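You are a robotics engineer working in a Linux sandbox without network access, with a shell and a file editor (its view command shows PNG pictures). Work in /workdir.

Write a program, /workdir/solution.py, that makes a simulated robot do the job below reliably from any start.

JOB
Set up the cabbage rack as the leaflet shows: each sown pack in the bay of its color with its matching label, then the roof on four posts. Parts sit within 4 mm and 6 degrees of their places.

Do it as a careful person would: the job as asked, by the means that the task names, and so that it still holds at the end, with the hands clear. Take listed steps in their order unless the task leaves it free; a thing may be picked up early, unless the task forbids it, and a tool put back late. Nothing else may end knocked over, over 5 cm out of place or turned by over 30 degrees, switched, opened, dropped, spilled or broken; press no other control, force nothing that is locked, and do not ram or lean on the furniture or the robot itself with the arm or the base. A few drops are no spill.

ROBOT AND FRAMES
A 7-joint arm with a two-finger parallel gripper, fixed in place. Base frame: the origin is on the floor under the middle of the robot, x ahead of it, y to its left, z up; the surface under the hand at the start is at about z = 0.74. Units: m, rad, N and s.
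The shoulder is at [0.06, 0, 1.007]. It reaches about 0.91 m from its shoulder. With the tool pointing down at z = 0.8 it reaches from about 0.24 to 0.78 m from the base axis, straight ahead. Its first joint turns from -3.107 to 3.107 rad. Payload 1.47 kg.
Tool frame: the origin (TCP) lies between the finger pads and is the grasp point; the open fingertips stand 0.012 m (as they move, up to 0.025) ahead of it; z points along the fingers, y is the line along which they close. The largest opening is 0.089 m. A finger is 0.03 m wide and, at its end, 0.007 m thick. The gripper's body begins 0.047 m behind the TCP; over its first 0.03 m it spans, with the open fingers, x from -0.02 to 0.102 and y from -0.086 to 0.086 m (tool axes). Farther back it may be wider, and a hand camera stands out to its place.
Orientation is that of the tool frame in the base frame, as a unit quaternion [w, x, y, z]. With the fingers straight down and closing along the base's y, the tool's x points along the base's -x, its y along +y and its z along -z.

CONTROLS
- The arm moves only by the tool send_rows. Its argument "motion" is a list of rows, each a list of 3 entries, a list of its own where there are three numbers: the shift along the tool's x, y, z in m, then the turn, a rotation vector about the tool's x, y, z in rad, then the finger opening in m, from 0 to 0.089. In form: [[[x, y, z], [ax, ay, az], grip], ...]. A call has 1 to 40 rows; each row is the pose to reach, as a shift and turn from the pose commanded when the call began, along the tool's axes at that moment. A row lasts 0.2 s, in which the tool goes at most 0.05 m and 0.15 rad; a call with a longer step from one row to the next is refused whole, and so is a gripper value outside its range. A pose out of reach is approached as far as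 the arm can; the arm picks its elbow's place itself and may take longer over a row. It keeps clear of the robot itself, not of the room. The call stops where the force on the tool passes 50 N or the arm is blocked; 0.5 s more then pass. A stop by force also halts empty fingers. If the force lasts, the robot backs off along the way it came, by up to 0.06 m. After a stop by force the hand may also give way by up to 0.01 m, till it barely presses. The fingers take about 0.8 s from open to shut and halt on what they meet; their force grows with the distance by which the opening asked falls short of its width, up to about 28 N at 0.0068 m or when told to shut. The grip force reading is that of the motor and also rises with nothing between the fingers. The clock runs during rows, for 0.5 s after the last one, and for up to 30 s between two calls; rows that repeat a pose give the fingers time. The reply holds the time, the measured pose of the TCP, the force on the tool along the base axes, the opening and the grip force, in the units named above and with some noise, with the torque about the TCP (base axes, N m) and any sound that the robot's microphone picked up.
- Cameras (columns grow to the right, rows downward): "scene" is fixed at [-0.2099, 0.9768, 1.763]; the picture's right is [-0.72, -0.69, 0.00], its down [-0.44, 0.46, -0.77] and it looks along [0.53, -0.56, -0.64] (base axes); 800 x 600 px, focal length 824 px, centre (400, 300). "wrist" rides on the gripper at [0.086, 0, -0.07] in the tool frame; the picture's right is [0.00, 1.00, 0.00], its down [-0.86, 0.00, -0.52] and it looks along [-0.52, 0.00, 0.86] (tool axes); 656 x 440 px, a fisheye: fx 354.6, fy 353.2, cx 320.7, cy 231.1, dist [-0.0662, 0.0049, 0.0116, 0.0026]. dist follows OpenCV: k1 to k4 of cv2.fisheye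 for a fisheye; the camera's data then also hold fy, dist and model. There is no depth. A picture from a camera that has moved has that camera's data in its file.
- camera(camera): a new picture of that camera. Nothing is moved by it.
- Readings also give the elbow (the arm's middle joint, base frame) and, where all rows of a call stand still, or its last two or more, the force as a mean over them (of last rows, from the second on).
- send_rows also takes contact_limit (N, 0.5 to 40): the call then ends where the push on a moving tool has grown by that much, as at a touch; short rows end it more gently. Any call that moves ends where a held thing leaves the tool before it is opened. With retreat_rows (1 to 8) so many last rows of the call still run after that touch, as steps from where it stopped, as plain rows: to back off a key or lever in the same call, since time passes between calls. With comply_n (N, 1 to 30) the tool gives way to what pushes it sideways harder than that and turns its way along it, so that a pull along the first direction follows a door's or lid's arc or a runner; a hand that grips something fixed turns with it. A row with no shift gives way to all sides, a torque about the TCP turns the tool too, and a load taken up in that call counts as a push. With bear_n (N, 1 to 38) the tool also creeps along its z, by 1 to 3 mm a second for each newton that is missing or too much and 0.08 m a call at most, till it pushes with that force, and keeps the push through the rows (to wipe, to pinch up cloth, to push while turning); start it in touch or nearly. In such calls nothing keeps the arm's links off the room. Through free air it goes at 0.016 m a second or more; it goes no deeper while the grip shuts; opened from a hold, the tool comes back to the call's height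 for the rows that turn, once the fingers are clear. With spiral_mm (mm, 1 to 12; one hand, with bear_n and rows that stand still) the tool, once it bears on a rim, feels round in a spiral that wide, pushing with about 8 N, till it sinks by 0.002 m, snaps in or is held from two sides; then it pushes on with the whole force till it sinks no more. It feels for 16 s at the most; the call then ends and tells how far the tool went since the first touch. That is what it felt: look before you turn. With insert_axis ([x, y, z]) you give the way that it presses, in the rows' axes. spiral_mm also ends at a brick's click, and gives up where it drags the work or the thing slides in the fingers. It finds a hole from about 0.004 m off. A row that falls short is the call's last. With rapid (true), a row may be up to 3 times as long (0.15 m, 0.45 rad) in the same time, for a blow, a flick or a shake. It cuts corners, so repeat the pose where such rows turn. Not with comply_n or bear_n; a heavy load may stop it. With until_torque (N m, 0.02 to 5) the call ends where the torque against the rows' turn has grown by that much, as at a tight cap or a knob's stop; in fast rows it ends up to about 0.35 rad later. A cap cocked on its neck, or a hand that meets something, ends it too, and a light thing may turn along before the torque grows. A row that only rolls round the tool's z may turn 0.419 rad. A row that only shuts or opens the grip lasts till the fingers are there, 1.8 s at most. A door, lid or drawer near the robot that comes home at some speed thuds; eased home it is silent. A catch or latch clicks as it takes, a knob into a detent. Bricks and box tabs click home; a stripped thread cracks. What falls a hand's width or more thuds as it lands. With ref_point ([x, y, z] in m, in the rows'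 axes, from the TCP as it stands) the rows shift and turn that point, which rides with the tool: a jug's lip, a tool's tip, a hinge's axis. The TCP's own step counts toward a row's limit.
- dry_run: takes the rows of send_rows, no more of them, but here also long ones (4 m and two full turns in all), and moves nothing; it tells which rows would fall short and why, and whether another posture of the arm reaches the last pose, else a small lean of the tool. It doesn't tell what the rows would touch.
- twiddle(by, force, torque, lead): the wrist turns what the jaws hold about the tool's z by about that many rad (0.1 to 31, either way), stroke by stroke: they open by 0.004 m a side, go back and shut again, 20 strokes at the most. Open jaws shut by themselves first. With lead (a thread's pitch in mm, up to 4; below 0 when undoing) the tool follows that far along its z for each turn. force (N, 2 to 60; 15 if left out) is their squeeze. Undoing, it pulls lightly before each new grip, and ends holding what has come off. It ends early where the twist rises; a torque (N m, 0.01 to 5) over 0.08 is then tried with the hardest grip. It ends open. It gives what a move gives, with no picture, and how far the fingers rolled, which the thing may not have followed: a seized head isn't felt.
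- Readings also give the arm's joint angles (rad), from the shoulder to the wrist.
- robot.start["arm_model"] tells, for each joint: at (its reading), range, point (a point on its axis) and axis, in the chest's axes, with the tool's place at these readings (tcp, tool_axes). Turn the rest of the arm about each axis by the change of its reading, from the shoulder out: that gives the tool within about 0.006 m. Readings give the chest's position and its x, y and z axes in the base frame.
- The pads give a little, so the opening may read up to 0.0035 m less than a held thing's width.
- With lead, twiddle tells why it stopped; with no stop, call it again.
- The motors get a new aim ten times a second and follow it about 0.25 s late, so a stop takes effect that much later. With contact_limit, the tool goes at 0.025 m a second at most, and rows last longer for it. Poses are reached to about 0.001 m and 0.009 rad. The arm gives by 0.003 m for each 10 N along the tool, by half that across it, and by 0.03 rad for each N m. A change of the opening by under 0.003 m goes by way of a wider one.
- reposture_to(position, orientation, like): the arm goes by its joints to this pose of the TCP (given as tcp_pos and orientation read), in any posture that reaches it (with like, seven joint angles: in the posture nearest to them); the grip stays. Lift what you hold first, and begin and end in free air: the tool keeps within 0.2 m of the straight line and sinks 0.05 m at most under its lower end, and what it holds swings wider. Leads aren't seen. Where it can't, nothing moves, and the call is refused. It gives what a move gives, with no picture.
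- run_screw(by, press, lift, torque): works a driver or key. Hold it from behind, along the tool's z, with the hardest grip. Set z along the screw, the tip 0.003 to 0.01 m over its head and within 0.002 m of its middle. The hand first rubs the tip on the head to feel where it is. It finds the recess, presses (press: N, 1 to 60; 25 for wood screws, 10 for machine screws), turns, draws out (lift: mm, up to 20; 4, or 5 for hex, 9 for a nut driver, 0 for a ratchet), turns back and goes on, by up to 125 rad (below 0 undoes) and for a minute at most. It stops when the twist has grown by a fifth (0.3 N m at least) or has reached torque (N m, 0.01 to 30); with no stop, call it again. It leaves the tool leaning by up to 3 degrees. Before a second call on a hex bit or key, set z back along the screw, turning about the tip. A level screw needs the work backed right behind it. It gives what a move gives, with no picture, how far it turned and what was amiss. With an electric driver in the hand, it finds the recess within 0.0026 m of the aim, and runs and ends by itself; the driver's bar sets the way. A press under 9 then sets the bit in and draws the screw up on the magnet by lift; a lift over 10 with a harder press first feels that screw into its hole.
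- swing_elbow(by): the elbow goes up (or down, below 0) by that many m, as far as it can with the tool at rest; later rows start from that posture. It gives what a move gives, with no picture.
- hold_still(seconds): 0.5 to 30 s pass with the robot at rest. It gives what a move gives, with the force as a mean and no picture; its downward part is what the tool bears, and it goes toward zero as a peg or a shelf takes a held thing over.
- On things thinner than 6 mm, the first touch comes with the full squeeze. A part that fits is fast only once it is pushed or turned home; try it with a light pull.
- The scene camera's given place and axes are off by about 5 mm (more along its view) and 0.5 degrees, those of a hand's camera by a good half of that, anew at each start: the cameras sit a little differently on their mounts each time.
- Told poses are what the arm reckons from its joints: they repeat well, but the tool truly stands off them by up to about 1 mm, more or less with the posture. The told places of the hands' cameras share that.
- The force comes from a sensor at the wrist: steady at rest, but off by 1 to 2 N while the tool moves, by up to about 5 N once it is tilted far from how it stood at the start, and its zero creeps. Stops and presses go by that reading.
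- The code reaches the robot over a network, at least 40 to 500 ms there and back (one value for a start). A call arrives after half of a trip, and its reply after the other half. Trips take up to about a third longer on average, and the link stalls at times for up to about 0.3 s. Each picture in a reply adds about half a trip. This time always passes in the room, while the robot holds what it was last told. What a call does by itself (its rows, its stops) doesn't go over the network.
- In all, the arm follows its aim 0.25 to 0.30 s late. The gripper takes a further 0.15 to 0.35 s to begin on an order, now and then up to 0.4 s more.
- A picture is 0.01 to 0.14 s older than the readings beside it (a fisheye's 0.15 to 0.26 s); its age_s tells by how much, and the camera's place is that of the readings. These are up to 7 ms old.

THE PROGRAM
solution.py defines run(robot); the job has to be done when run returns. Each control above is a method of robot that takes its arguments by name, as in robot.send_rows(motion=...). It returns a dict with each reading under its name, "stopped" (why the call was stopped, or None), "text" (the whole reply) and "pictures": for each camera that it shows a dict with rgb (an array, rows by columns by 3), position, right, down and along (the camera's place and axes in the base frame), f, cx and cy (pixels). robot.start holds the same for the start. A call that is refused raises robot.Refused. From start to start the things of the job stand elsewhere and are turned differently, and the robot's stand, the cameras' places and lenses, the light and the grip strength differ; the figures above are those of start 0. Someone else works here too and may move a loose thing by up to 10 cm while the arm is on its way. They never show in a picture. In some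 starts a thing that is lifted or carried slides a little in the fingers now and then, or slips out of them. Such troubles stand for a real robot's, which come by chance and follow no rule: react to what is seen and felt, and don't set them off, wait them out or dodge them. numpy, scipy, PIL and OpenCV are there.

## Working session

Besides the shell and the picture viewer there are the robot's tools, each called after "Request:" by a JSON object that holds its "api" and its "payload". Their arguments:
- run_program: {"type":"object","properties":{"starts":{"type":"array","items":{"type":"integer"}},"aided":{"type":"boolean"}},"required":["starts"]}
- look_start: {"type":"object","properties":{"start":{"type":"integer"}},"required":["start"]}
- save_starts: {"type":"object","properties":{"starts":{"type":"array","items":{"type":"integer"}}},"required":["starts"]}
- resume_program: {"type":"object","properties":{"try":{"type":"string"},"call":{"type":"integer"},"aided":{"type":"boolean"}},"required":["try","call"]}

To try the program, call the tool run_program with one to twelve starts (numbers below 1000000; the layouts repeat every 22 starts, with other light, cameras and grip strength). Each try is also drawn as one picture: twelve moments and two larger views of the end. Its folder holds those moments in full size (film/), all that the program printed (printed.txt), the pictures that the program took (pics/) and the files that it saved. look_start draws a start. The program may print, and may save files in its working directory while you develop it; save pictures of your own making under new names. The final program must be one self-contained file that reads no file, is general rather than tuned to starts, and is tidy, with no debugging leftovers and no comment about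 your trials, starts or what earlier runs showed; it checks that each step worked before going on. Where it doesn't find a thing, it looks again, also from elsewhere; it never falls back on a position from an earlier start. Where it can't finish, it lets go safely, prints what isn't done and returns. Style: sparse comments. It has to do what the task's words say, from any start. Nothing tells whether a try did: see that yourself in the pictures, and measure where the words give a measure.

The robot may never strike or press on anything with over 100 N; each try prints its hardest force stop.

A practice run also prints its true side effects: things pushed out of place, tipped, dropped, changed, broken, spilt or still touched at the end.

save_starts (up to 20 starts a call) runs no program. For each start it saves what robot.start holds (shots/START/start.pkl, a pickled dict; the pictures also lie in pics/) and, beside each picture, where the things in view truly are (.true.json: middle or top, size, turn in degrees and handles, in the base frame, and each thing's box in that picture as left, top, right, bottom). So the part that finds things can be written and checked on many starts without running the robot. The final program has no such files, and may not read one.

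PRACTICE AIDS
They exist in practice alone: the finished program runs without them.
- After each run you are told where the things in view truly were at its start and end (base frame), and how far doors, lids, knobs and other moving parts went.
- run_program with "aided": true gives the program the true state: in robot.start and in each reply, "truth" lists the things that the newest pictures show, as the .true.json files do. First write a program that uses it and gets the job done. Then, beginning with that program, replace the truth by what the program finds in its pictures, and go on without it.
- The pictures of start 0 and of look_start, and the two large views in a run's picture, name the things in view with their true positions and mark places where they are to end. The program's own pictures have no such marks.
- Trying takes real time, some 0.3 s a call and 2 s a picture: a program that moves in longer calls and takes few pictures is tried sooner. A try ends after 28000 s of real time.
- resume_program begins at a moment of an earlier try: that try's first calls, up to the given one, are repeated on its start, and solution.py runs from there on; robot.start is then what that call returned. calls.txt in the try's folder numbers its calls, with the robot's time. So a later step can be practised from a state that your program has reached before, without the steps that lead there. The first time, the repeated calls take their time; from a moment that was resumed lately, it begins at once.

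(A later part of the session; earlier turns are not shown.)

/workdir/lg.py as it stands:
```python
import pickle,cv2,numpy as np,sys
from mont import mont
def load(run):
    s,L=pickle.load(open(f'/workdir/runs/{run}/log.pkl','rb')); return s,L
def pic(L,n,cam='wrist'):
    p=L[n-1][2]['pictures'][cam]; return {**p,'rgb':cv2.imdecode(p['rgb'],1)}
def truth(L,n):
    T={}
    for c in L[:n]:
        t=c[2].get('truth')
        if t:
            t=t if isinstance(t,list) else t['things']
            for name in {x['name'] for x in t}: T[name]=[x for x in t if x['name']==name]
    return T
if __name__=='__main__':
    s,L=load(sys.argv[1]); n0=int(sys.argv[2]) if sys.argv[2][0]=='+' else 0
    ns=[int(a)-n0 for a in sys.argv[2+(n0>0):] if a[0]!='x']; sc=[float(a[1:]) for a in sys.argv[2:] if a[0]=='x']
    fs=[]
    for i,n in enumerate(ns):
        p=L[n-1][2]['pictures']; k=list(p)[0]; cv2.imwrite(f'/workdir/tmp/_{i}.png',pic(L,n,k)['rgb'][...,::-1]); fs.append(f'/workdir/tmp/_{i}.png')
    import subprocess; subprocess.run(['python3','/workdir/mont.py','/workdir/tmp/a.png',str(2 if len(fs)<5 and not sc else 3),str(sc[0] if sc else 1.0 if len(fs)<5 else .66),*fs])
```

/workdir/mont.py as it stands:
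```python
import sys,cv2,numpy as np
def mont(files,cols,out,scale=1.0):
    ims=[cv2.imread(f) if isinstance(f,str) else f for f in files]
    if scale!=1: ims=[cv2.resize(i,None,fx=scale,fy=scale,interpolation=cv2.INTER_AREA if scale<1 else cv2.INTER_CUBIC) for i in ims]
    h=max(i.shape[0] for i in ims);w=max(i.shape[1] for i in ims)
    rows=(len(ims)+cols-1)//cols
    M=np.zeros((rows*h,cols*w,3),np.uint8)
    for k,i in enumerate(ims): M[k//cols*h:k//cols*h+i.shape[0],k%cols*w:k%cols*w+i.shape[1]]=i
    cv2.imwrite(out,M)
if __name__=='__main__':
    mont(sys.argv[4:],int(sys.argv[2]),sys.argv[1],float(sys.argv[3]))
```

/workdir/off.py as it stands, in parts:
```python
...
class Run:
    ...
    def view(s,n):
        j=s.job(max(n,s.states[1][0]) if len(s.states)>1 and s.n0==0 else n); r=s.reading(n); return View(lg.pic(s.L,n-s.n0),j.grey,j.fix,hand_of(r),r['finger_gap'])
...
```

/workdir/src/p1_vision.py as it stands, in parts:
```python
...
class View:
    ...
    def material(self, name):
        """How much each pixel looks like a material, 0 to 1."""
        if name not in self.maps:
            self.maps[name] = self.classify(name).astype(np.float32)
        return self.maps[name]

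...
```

```bash
cd /workdir; for s in 0 2; do echo == $s; awk '/STEP prepare post/{f=1} f' runs/019_start$s/notes.txt | grep -v "measure" | cut -c1-230 | head -60; done
```

```text
== 0
223 478s STEP prepare post
225 481s STEP pick ['first post', 'second post', 'third post', 'fourth post']
225 481s    plan first post 0 0.004 [-2.53 -2.53 164] [-22.6 16 0] 0.016 False
231 494s    gripped first post 0.0158 [-0.3 -1.3 -0.4] [-0.235 -0.335 -0.0966]
232 496s STEP carry
234 501s    held post 0.667 [-0.11 -0.324 -0.0112] T[-0.3 1.1 -0.6 y0.7 t0]
240 514s    lowered [0.484 1 -0.0132] [-0.8 -1.2 0.1] 0.0158
243 518s    seated first post -1.11 [-0.544 1.25 -0.249] 7.26 True T[1.9 0.3 -0.2 y0.5 t0]!tilt7
245 522s    seated first post 0.281 [-2.02 -2.3 0.042] 1.26 True T[-1.5 2.0 0.0 y0.5 t0]
247 526s    seated first post 0.562 [-1.26 0.603 -0.823] 1.19 True T[1.3 1.0 -0.8 y0.4 t0]
247 526s STEP pick ['second post', 'third post', 'fourth post']
247 526s    plan second post 0 0.004 [-2.53 -2.53 164] [-22.5 16 0] 0.016 False
253 540s    gripped second post 0.0158 [-0.1 -1.3 0.1] [0.175 -0.612 0.603]
254 543s STEP carry
256 545s    held post 0.51 [0.168 0.714 0.0016] T[-0.1 0.8 -0.4 y-0.3 t0]
260 553s    lowered [-0.635 1.21 27.8] [-0.3 -0.5 -0.9] 0.0158
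264 559s    lowered [2.46 -0.362 30] [-0.4 -1.1 0] 0.0158
270 570s    lowered [-0.824 0.665 0.207] [-0.6 -1 0] 0.0158
273 575s    seated second post -1.11 [0.0554 1.26 -0.272] 6.71 True T[2.4 -0.3 -0.3 y-0.5 t0]!tilt7
275 578s    seated second post 0.424 [-0.572 -2.5 0.418] 1.17 True T[-1.3 0.7 0.4 y-0.1 t0]
275 578s STEP pick ['third post', 'fourth post']
275 578s    plan third post 0 0.004 [-2.53 -2.53 164] [-22.5 16 0] 0.016 False
281 590s    gripped third post 0.0158 [-0.4 -1.1 -0.5] [0.0258 -0.414 -0.0968]
282 593s STEP carry
283 599s    STOP None [0.49 0.254 0.988] [0.485 0.25 0.97] [-0.7 -1.3 22.6] 0.0097 [0.22 -0.124 0.314 2.21 0.007 0.744 0.103]
283 599s SETBACK the arm was stopped on its way
285 602s    STOP None [0.487 0.251 1.01] [0.49 0.254 1.03] [-0.6 -1.1 -1.3] 0.0097 [0.22 -0.14 0.307 2.15 0.021 0.852 0.091]
286 602s STEP carry
287 604s    STOP None [0.489 0.252 0.988] [0.485 0.25 0.97] [-1.2 -1.5 21.7] 0.0097 [0.222 -0.127 0.311 2.21 0.009 0.752 0.099]
287 604s SETBACK the arm was stopped on its way
289 607s    STOP None [0.486 0.25 1.01] [0.489 0.252 1.03] [-0.6 -1.1 -0.7] 0.0097 [0.222 -0.145 0.305 2.15 0.023 0.855 0.087]
290 607s STEP carry
291 610s    STOP None [0.489 0.253 0.988] [0.485 0.25 0.97] [-0.8 -1.4 21.3] 0.0097 [0.222 -0.126 0.312 2.21 0.007 0.752 0.103]
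291 610s SETBACK the arm was stopped on its way
293 612s    STOP None [0.486 0.25 1.01] [0.489 0.253 1.03] [-0.7 -1 -0.8] 0.0097 [0.222 -0.143 0.305 2.15 0.021 0.855 0.089]
294 612s STEP carry
294 612s    free place 2 0.03 True 0 [0.459 0.334 0.74]
295 615s    STOP None [0.459 0.336 0.947] [0.456 0.332 0.93] [0.8 -1.8 20.4] 0.0104 [0.314 0.009 0.393 2.19 -0.042 0.651 0.028]
295 615s SETBACK the arm was stopped on its way
297 618s    STOP None [0.456 0.332 0.971] [0.459 0.336 0.987] [-0.8 -1 -1.1] 0.0097 [0.307 -0.024 0.387 2.14 0.016 0.752 -0.014]
298 618s STEP carry
298 618s    free place 2 0.03 True 0 [0.458 0.334 0.74]
299 620s    STOP None [0.461 0.336 0.948] [0.456 0.332 0.93] [0.5 0 21.2] 0.0097 [0.309 0.009 0.389 2.19 -0.014 0.641 0.009]
299 620s SETBACK the arm was stopped on its way
301 623s    STOP None [0.457 0.332 0.97] [0.461 0.336 0.988] [-1.2 -1.2 -1.3] 0.0097 [0.307 -0.024 0.387 2.15 0.016 0.747 -0.016]
302 623s STEP carry
302 623s    free place 2 0.03 True 0 [0.458 0.334 0.74]
303 625s    STOP None [0.46 0.336 0.947] [0.456 0.332 0.93] [0.7 -0.3 20.3] 0.0097 [0.311 0.009 0.389 2.19 -0.016 0.642 0.009]
303 625s SETBACK the arm was stopped on its way
305 628s    STOP None [0.457 0.333 0.97] [0.46 0.336 0.987] [-0.6 -0.8 -0.9] 0.0097 [0.309 -0.023 0.387 2.14 0.014 0.747 -0.012]
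306 628s STEP carry
306 628s    free place 2 0.03 True 0 [0.458 0.334 0.74]
307 630s    STOP None [0.459 0.335 0.947] [0.456 0.332 0.93] [0.7 -0.2 19.8] 0.0097 [0.311 0.005 0.389 2.2 -0.012 0.642 0.007]
307 630s SETBACK the arm was stopped on its way
309 633s    STOP None [0.456 0.332 0.97] [0.459 0.335 0.987] [-0.9 -0.7 -1.2] 0.0097 [0.309 -0.026 0.386 2.15 0.017 0.745 -0.016]
310 633s STEP carry
310 633s    free place 2 0.03 True 0 [0.458 0.334 0.74]
311 636s    STOP None [0.46 0.336 0.947] [0.456 0.332 0.93] [0.8 -0.1 18.3] 0.0097 [0.312 0.01 0.389 2.19 -0.019 0.649 0.021]
311 636s SETBACK the arm was stopped on its way
313 639s    STOP None [0.457 0.332 0.971] [0.46 0.336 0.987] [-0.4 -1 -1] 0.0097 [0.309 -0.024 0.386 2.14 0.01 0.752 -0.003]
== 2
209 440s STEP prepare post
211 444s STEP pick ['first post', 'second post', 'third post', 'fourth post']
211 444s    plan first post 0 0.004 [-2.53 -2.53 164] [-13.8 16 0] 0.016 False
217 455s    gripped first post 0.016 [-0.3 -0.2 0.5] [0.208 0.276 0.103]
218 457s STEP carry
220 463s    held post 0.6 [0.354 -0.62 -0.0067] T[0.9 -0.3 -0.5 y-0.3 t0]
226 474s    lowered [1.04 -0.312 0.0001] [0.3 -0.3 1] 0.016
229 479s    seated first post -1.11 [-0.806 1.25 -0.434] 7.61 True T[3.1 2.6 -0.4 y-0.6 t0]!tilt8
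231 481s    seated first post 0.288 [-3.19 -2.62 1.39] 2.95 True T[-0.6 5.3 1.4 y-0.3 t0]!tilt3
233 484s    seated first post 0.485 [1.14 0.782 -1.77] 0.741 True T[2.4 0.7 -1.8 y1.8 t0]
233 484s STEP pick ['second post', 'third post', 'fourth post']
233 484s    plan second post 0 0.004 [-2.53 -2.53 164] [-13.9 16 0] 0.016 False
238 496s    gripped second post 0.016 [0 -0.3 0.6] [-0.592 0.728 -0.797]
239 499s STEP carry
241 501s    held post 0.469 [0.102 0.0138 0.0018] T[1.0 -0.1 0.3 y0.5 t0]
247 513s    lowered [1.36 -0.161 0.0113] [0.2 -0.1 1.2] 0.016
250 518s    seated second post -1.11 [-0.0515 1.33 -0.302] 7.31 True T[2.1 0.7 -0.3 y0.4 t0]!tilt7
252 520s    seated second post 0.411 [-1.28 -0.604 0.397] 1.48 True T[0.2 2.1 0.4 y-0.9 t0]
252 520s STEP pick ['third post', 'fourth post']
252 520s    plan third post 0 0.004 [-2.53 -2.53 164] [-13.8 16 0] 0.016 False
257 530s    gripped third post 0.016 [-0.1 -0.2 0.5] [-0.467 -0.171 0.203]
258 532s STEP carry
260 538s    held post 0.882 [0.859 -0.869 -0.0464] T[0.1 -0.7 0.1 y0.2 t0]
266 550s    lowered [0.822 0.314 0.0364] [0 0 1] 0.016
269 554s    seated third post -0.929 [0.42 2.57 -0.101] 8 True T[4.2 -0.9 -0.1 y-0.6 t0]!tilt8
271 558s    seated third post 0.443 [-2.43 -1.16 0.0985] 1.4 True T[0.7 2.3 0.1 y-0.1 t0]
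271 558s STEP pick ['fourth post']
271 558s    plan fourth post 0 0.004 [-3.1 -1.79 164] [-28.9 16 0] 0.016 False
276 570s    gripped fourth post 0.016 [-0.4 -0.2 1.1] [-1.27 0.0904 0.703]
277 573s STEP carry
279 576s    held post 1 [0.33 0.484 -0.113] T[-0.2 0.3 1.8 y2.4 t0]
285 587s    lowered [1.09 -0.048 1.69] [0 -0.1 1.1] 0.0156
288 592s    seated fourth post -1.45 [-0.104 1.23 -0.283] 7.06 True T[2.4 -0.2 -0.3 y2.3 t0]!tilt7
290 594s    seated fourth post -0.186 [-2.28 -1.31 0.134] 1.6 True T[-0.0 2.2 0.1 y1.5 t0]!tilt2
292 597s    seated fourth post 0.545 [-2.95 -0.242 -1.63] 1.37 True T[1.1 2.8 -1.6 y2.1 t0]
292 597s STEP prepare roof
296 603s    seated green pack 0.863 [-0.775 -0.173 1.52] 0.53 True T[1.1 0.5 1.5 y0.3 t0]
296 603s    seated red pack 0.723 [-1.04 0.85 2.18] 1.74 True T[0.7 1.8 2.2 y0.4 t0]!tilt2
296 603s    seated yellow pack 0.648 [-1.31 1.63 3.39] 0.242 True T[1.1 0.2 3.4 y-0.0 t0]
296 603s    seated blue pack 0.81 [-1.15 0.129 2.11] 0.98 True T[1.2 0.3 2.1 y-0.3 t0]
296 603s    seated purple pack 0.898 [-0.0832 1.35 2.09] 0.464 True T[0.9 0.3 2.1 y0.6 t0]
296 603s    seated green label 0.704 [-2.12 0.0312 0.57] 1.14 True T[0.3 0.8 0.7 y-0.4 t0]
296 603s    seated red label 0.796 [-1.04 0.554 1.55] 0.725 True T[0.2 0.9 1.8 y0.1 t0]
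296 603s    seated yellow label 0.852 [-2.11 -0.774 0.833] 2.95 True T[-1.5 1.3 3.4 y-0.1 t2]
296 603s    seated blue label 0.722 [0.14 -0.501 0.477] 1.23 True T[0.7 0.9 1.2 y-0.3 t0]
296 603s    seated purple label 0.722 [0.598 -0.242 0.958] 1.31 True T[0.9 0.9 1.4 y-0.6 t0]
296 603s    seated first post 0.476 [-1.11 -0.0215 -0.276] 0.0947 True T[1.2 1.7 -0.3 y-0.0 t0]
296 603s    seated second post 0.451 [0.716 1.55 -0.45] 0.603 True T[2.8 -0.3 -0.4 y-0.2 t0]
296 603s    seated third post 0.566 [-1.59 -0.827 -0.289] 0.447 True T[0.7 1.2 -0.3 y-1.2 t0]
296 603s    seated fourth post 0.651 [0.985 -0.757 -0.183] 0.235 True T[0.8 -1.5 -0.2 y2.6 t0]
296 603s STEP pick ['roof']
296 603s    plan roof 0 0.004 [0 -0 39.5] [1.44 0 0] 0.02 False
303 614s    gripped roof 0.0201 [0 0.1 1] [-0.301 -0.0573 0.0993]
304 616s STEP carry
305 618s SETBACK the arm was stopped on its way
306 620s LOST roof [0.404 0.154 0.93]
308 621s STEP find_again roof
311 627s    hunt roof 0.792 [0.419 0.18 0.971] [-0.98 0.168 -0.111] T[11.6 20.7 212.5 y-85.8 t0]!tilt96
317 634s    hunted roof 1 [0.347 0.141 0.927] [0.976 -0.0266 0.218] T[-59.2 -19.2 172.8 y-12.6 t0]!tilt77
317 634s STEP pick ['roof']
```

```bash
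cd /workdir && python3 lg.py 019_start2 304 305 311 313 315 317 x.66 2>&1 | tail -1; python3 lg.py 019_start2 308 311 313 315 317 x.66; for s in 9 12 15; do echo == $s; awk '/STEP prepare post/{f=1} f' runs/019_start$s/notes.txt | grep -E "seated|LOST|SETB|hunted|STOP|shown" | cut -c1-170 | head -22; done
```

```text
IndexError: list index out of range
== 9
268 538s    seated fourth post -1.11 [-0.528 1.32 -0.336] 8.19 True T[3.8 0.2 -0.3 y-0.3 t0]!tilt8
270 541s    seated fourth post 0.331 [-3.27 -2.05 1.63] 3.06 True T[0.6 3.1 1.6 y-0.9 t0]!tilt3
300 597s    seated third post -0.68 [1.96 2.02 -0.343] 7.42 True T[4.5 -4.4 -0.3 y0.7 t0]!tilt7
302 600s    seated third post 0.513 [-3.52 -1.58 0.617] 1.76 True T[1.2 1.3 0.6 y0.5 t0]!tilt2
319 636s    seated second post -1.12 [-0.864 1.1 -0.216] 6.97 True T[3.1 0.6 -0.2 y1.0 t0]!tilt7
321 639s    seated second post 0.397 [-2.05 -2.09 0.0851] 2.38 True T[-0.0 2.0 0.1 y0.4 t0]!tilt2
351 693s    seated first post -1.51 [0.0812 1.48 -0.305] 7.43 True T[4.3 -2.5 -0.3 y-0.5 t0]!tilt7
353 696s    seated first post 0.198 [-0.959 -3.46 0.393] 1 True T[-0.6 -1.2 0.4 y-0.5 t0]
355 699s    seated first post -1.08 [-0.497 -0.734 -0.317] 6.44 True T[2.1 -1.8 -0.3 y-0.1 t0]!tilt6
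364 713s    hunted first post 0.109 [0.589 -0.166 0.76] [-0.259 -0.966 0] T[0.5 -169.8 -92.7 y81.4 t0]!tilt90
372 730s    hunted first post 0.073 [0.549 0.0671 0.758] [-0.321 -0.938 -0.129] T[-38.6 63.1 -94.7 y-41.2 t0]!tilt97
382 752s    hunted first post 0.189 [0.586 -0.175 0.753] [0 1 0] T[-2.2 -178.6 -100.4 y81.3 t0]!tilt90
392 771s    hunted first post 0.0668 [0.572 0.104 0.759] [-0.527 0.836 -0.154] T[-15.6 99.6 -93.7 y-75.3 t0]!tilt99
400 789s    hunted first post 0.0337 [0.639 0.919 0.807] [-0.786 -0.121 0.606] T[32.0 604.1 -45.7 y-70.2 t0]!tilt53
403 803s SETBACK the first post is not to be found
413 819s    hunted first post 0.098 [0.589 -0.164 0.76] [0.5 -0.866 -0] T[0.5 -167.9 -92.8 y81.1 t0]!tilt90
421 836s    hunted first post 0.266 [0.48 0.0271 0.766] [-0.259 0.966 0] T[-4.0 17.1 -86.9 y4.9 t0]!tilt90
431 857s    hunted first post 0.0868 [0.548 0.105 0.759] [0.281 -0.947 -0.154] T[-39.7 101.5 -93.9 y-65.2 t0]!tilt99
439 873s    hunted first post 0.3 [0.484 0.0126 0.854] [0.0349 -0.0241 0.999] T[-0.3 2.6 0.8 y60.0 t0]!tilt2
447 887s    hunted first post 0.182 [0.588 -0.169 0.753] [-0.5 -0.866 -0] T[-0.0 -173.4 -99.6 y81.5 t0]!tilt90
451 902s SETBACK the first post is not to be found
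461 918s    hunted first post 0.0801 [0.588 -0.168 0.76] [-0.5 -0.866 -0] T[-0.2 -171.6 -93.0 y81.3 t0]!tilt90
== 12
227 424s    seated second post -1.11 [-0.532 1.27 -0.171] 6.03 True T[1.2 0.1 -0.2 y0.2 t0]!tilt6
229 427s    seated second post 0.392 [-3.29 -2.15 0.485] 1.95 True T[-2.0 3.2 0.5 y-0.6 t0]!tilt2
246 458s    seated first post -1.11 [-0.0077 1.32 -0.16] 6.69 True T[1.6 0.1 -0.2 y-0.9 t0]!tilt7
248 460s    seated first post 0.443 [0.271 -2.09 -0.753] 0.841 True T[-1.8 0.1 -0.8 y-1.3 t0]
266 496s    seated third post -0.849 [1.43 2.28 -0.0394] 6.22 True T[1.8 -3.0 -0.0 y0.3 t0]!tilt6
268 499s    seated third post 0.34 [-3.31 -0.996 -0.427] 1.58 True T[-1.1 2.0 -0.4 y0.6 t0]!tilt2
284 530s    seated fourth post -1.23 [0.257 1.04 -0.26] 6.39 True T[1.3 -0.9 -0.3 y-0.1 t0]!tilt6
286 532s    seated fourth post 0.128 [-3.09 0.281 -0.863] 2.21 True T[0.8 2.5 -0.9 y0.6 t0]!tilt2
288 535s    seated fourth post -1.11 [0.0498 -1.36 -0.28] 7.18 True T[-1.1 -0.5 -0.3 y0.3 t0]!tilt7
297 548s    hunted fourth post 0.15 [0.661 -0.218 0.76] [0.866 0.5 -0] T[85.3 -132.3 -92.5 y78.2 t0]!tilt90
305 563s    hunted fourth post 0.125 [0.466 -0.0426 0.762] [0.981 -0.0741 -0.182] T[-6.3 34.4 -91.4 y33.9 t0]!tilt100
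315 584s    hunted fourth post 0.167 [0.661 -0.219 0.76] [-0.707 -0.707 0] T[85.2 -132.9 -92.6 y78.4 t0]!tilt90
323 601s    hunted fourth post 0.165 [0.661 -0.225 0.753] [0.582 -0.811 -0.0606] T[85.3 -139.3 -100.3 y81.6 t0]!tilt93
331 615s    hunted fourth post 0.142 [0.487 -0.0564 0.771] [0.783 -0.588 0.204] T[15.5 20.6 -81.9 y-38.7 t0]!tilt78
341 639s    hunted fourth post 0.155 [0.661 -0.217 0.76] [-1 0 -0] T[85.2 -131.1 -92.8 y78.0 t0]!tilt90
341 639s SETBACK the fourth post is not to be found
352 656s    hunted fourth post 0.138 [0.661 -0.222 0.76] [-0.707 -0.707 -0] T[84.8 -135.7 -92.7 y78.1 t0]!tilt90
360 671s    hunted fourth post 0.101 [0.493 -0.0566 0.768] [0.466 0.875 0.134] T[20.8 20.4 -85.1 y-18.9 t0]!tilt82
370 692s    hunted fourth post 0.143 [0.661 -0.218 0.76] [-0 -1 0] T[85.1 -132.2 -92.7 y78.2 t0]!tilt90
378 709s    hunted fourth post 0.24 [0.597 0.0319 0.764] [0.26 0.95 0.172] T[20.7 117.9 -89.0 y86.3 t0]!tilt80
386 722s    hunted fourth post 0.0167 [0.673 -0.223 0.755] [-0.323 -0.944 0.0702] T[96.9 -136.8 -98.3 y88.3 t0]!tilt86
396 747s    hunted fourth post 0.164 [0.661 -0.217 0.76] [1 -0 -0] T[85.5 -130.8 -92.8 y86.9 t0]!tilt90
== 15
277 511s    seated first post -1.11 [-0.039 1.25 -0.25] 7.58 True T[3.1 3.4 -0.3 y-0.2 t0]!tilt8
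279 513s    seated first post 0.2 [1.66 -1.95 1.09] 0.679 True T[2.0 0.0 1.1 y-0.6 t0]
281 516s    seated first post 0.446 [-0.861 0.364 -1.8] 1.61 True T[1.9 3.4 -1.8 y-1.4 t0]!tilt2
298 548s    seated second post -1.11 [0.343 1.2 -0.466] 7.5 True T[3.6 0.9 -0.5 y-0.4 t0]!tilt7
300 551s    seated second post 0.296 [0.418 -2.04 0.182] 1.61 True T[1.3 -1.4 0.2 y-0.7 t0]!tilt2
302 554s    seated second post 0.465 [-0.345 1.44 -0.691] 0.194 True T[3.3 1.6 -0.7 y-0.2 t0]
320 589s    seated third post -0.966 [-2.61 0.755 -0.488] 7.19 True T[-0.3 3.5 -0.5 y-0.6 t0]!tilt7
322 592s    seated third post 0.0443 [-1.4 -0.771 -0.391] 2.97 True T[-0.6 1.5 -0.4 y0.2 t0]!tilt3
324 594s    seated third post 0.804 [-2.18 0.414 0.153] 1.25 True T[-0.3 2.9 0.2 y-0.1 t0]
340 627s    seated fourth post -1.49 [0.274 1.48 -0.247] 7.32 True T[4.3 0.6 -0.2 y0.0 t0]!tilt7
342 630s    seated fourth post 0.0443 [-0.262 -2.61 0.885] 1.81 True T[1.0 -1.9 0.9 y0.4 t0]!tilt2
344 632s    seated fourth post 0.274 [-3.13 1.22 0.47] 0.949 True T[1.8 2.8 0.5 y-1.1 t0]
355 649s    hunted fourth post 0.00641 [0.49 0.346 0.768] [0.953 -0.219 0.208] T[-18.3 93.2 -85.3 y22.6 t0]!tilt78
363 667s    hunted fourth post 0.0172 [0.459 0.34 0.754] [0.884 -0.459 -0.0923] T[-49.0 86.7 -98.5 y86.1 t0]!tilt95
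373 687s    hunted fourth post 0.00445 [0.68 0.152 0.754] [0.394 -0.916 0.078] T[97.2 -172.8 -98.5 y78.5 t0]!tilt86
383 705s    hunted fourth post 0.0207 [0.358 0.462 0.762] [0.847 -0.497 -0.188] T[67.1 -14.8 -91.1 y70.4 t0]!tilt101
385 714s SETBACK the fourth post is not to be found
397 733s    hunted fourth post 0.00446 [0.514 0.368 0.747] [-0.5 0.866 0] T[-69.2 42.6 -106.4 y60.0 t0]!tilt90
409 761s    hunted fourth post 0.00778 [0.674 0.143 0.753] [-0.0542 -0.996 -0.0757] T[165.6 -109.6 -100.3 y61.0 t0]!tilt94
419 779s    hunted fourth post 0.0283 [0.398 0.485 0.769] [0.86 -0.464 0.214] T[31.7 -63.5 -84.4 y15.9 t0]!tilt78
421 788s SETBACK the fourth post is not to be found
433 807s    hunted fourth post 0.0119 [0.474 0.358 0.755] [0.746 0.662 -0.0726] T[-34.4 105.2 -98.1 y47.7 t0]!tilt94
```

View /workdir/tmp/a.png

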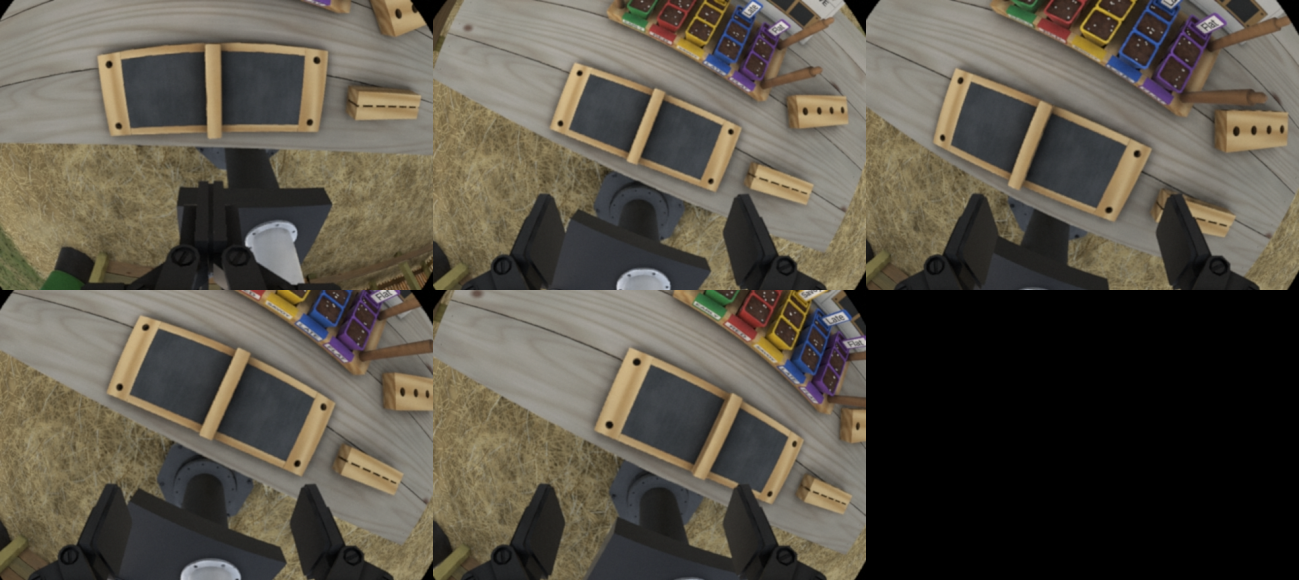

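```bash
cd /workdir && cat > tm.py <<'E'
from off import *
# material maps: material run:call ...
ims=[]
for a in sys.argv[2:]:
    rn,n=a.split(':'); R=Run(rn); v=R.view(int(n)); im=np.clip(v.image*150,0,255).astype(np.uint8)[...,::-1]
    m=(v.material(sys.argv[1])*255*(.4+.6*v.clear)).astype(np.uint8); ims.append(np.vstack([im,np.dstack([m]*3)]))
rows=[np.hstack(ims[k:k+3]) for k in range(0,len(ims),3)]
cv2.imwrite('tmp/a.png',cv2.resize(np.vstack(rows),None,fx=.7,fy=.7,interpolation=cv2.INTER_AREA))
E
python3 tm.py post 019_start15:340 019_start15:342 019_start15:344 019_start12:284 019_start12:288 019_start9:364
```

```text
(no output)
```

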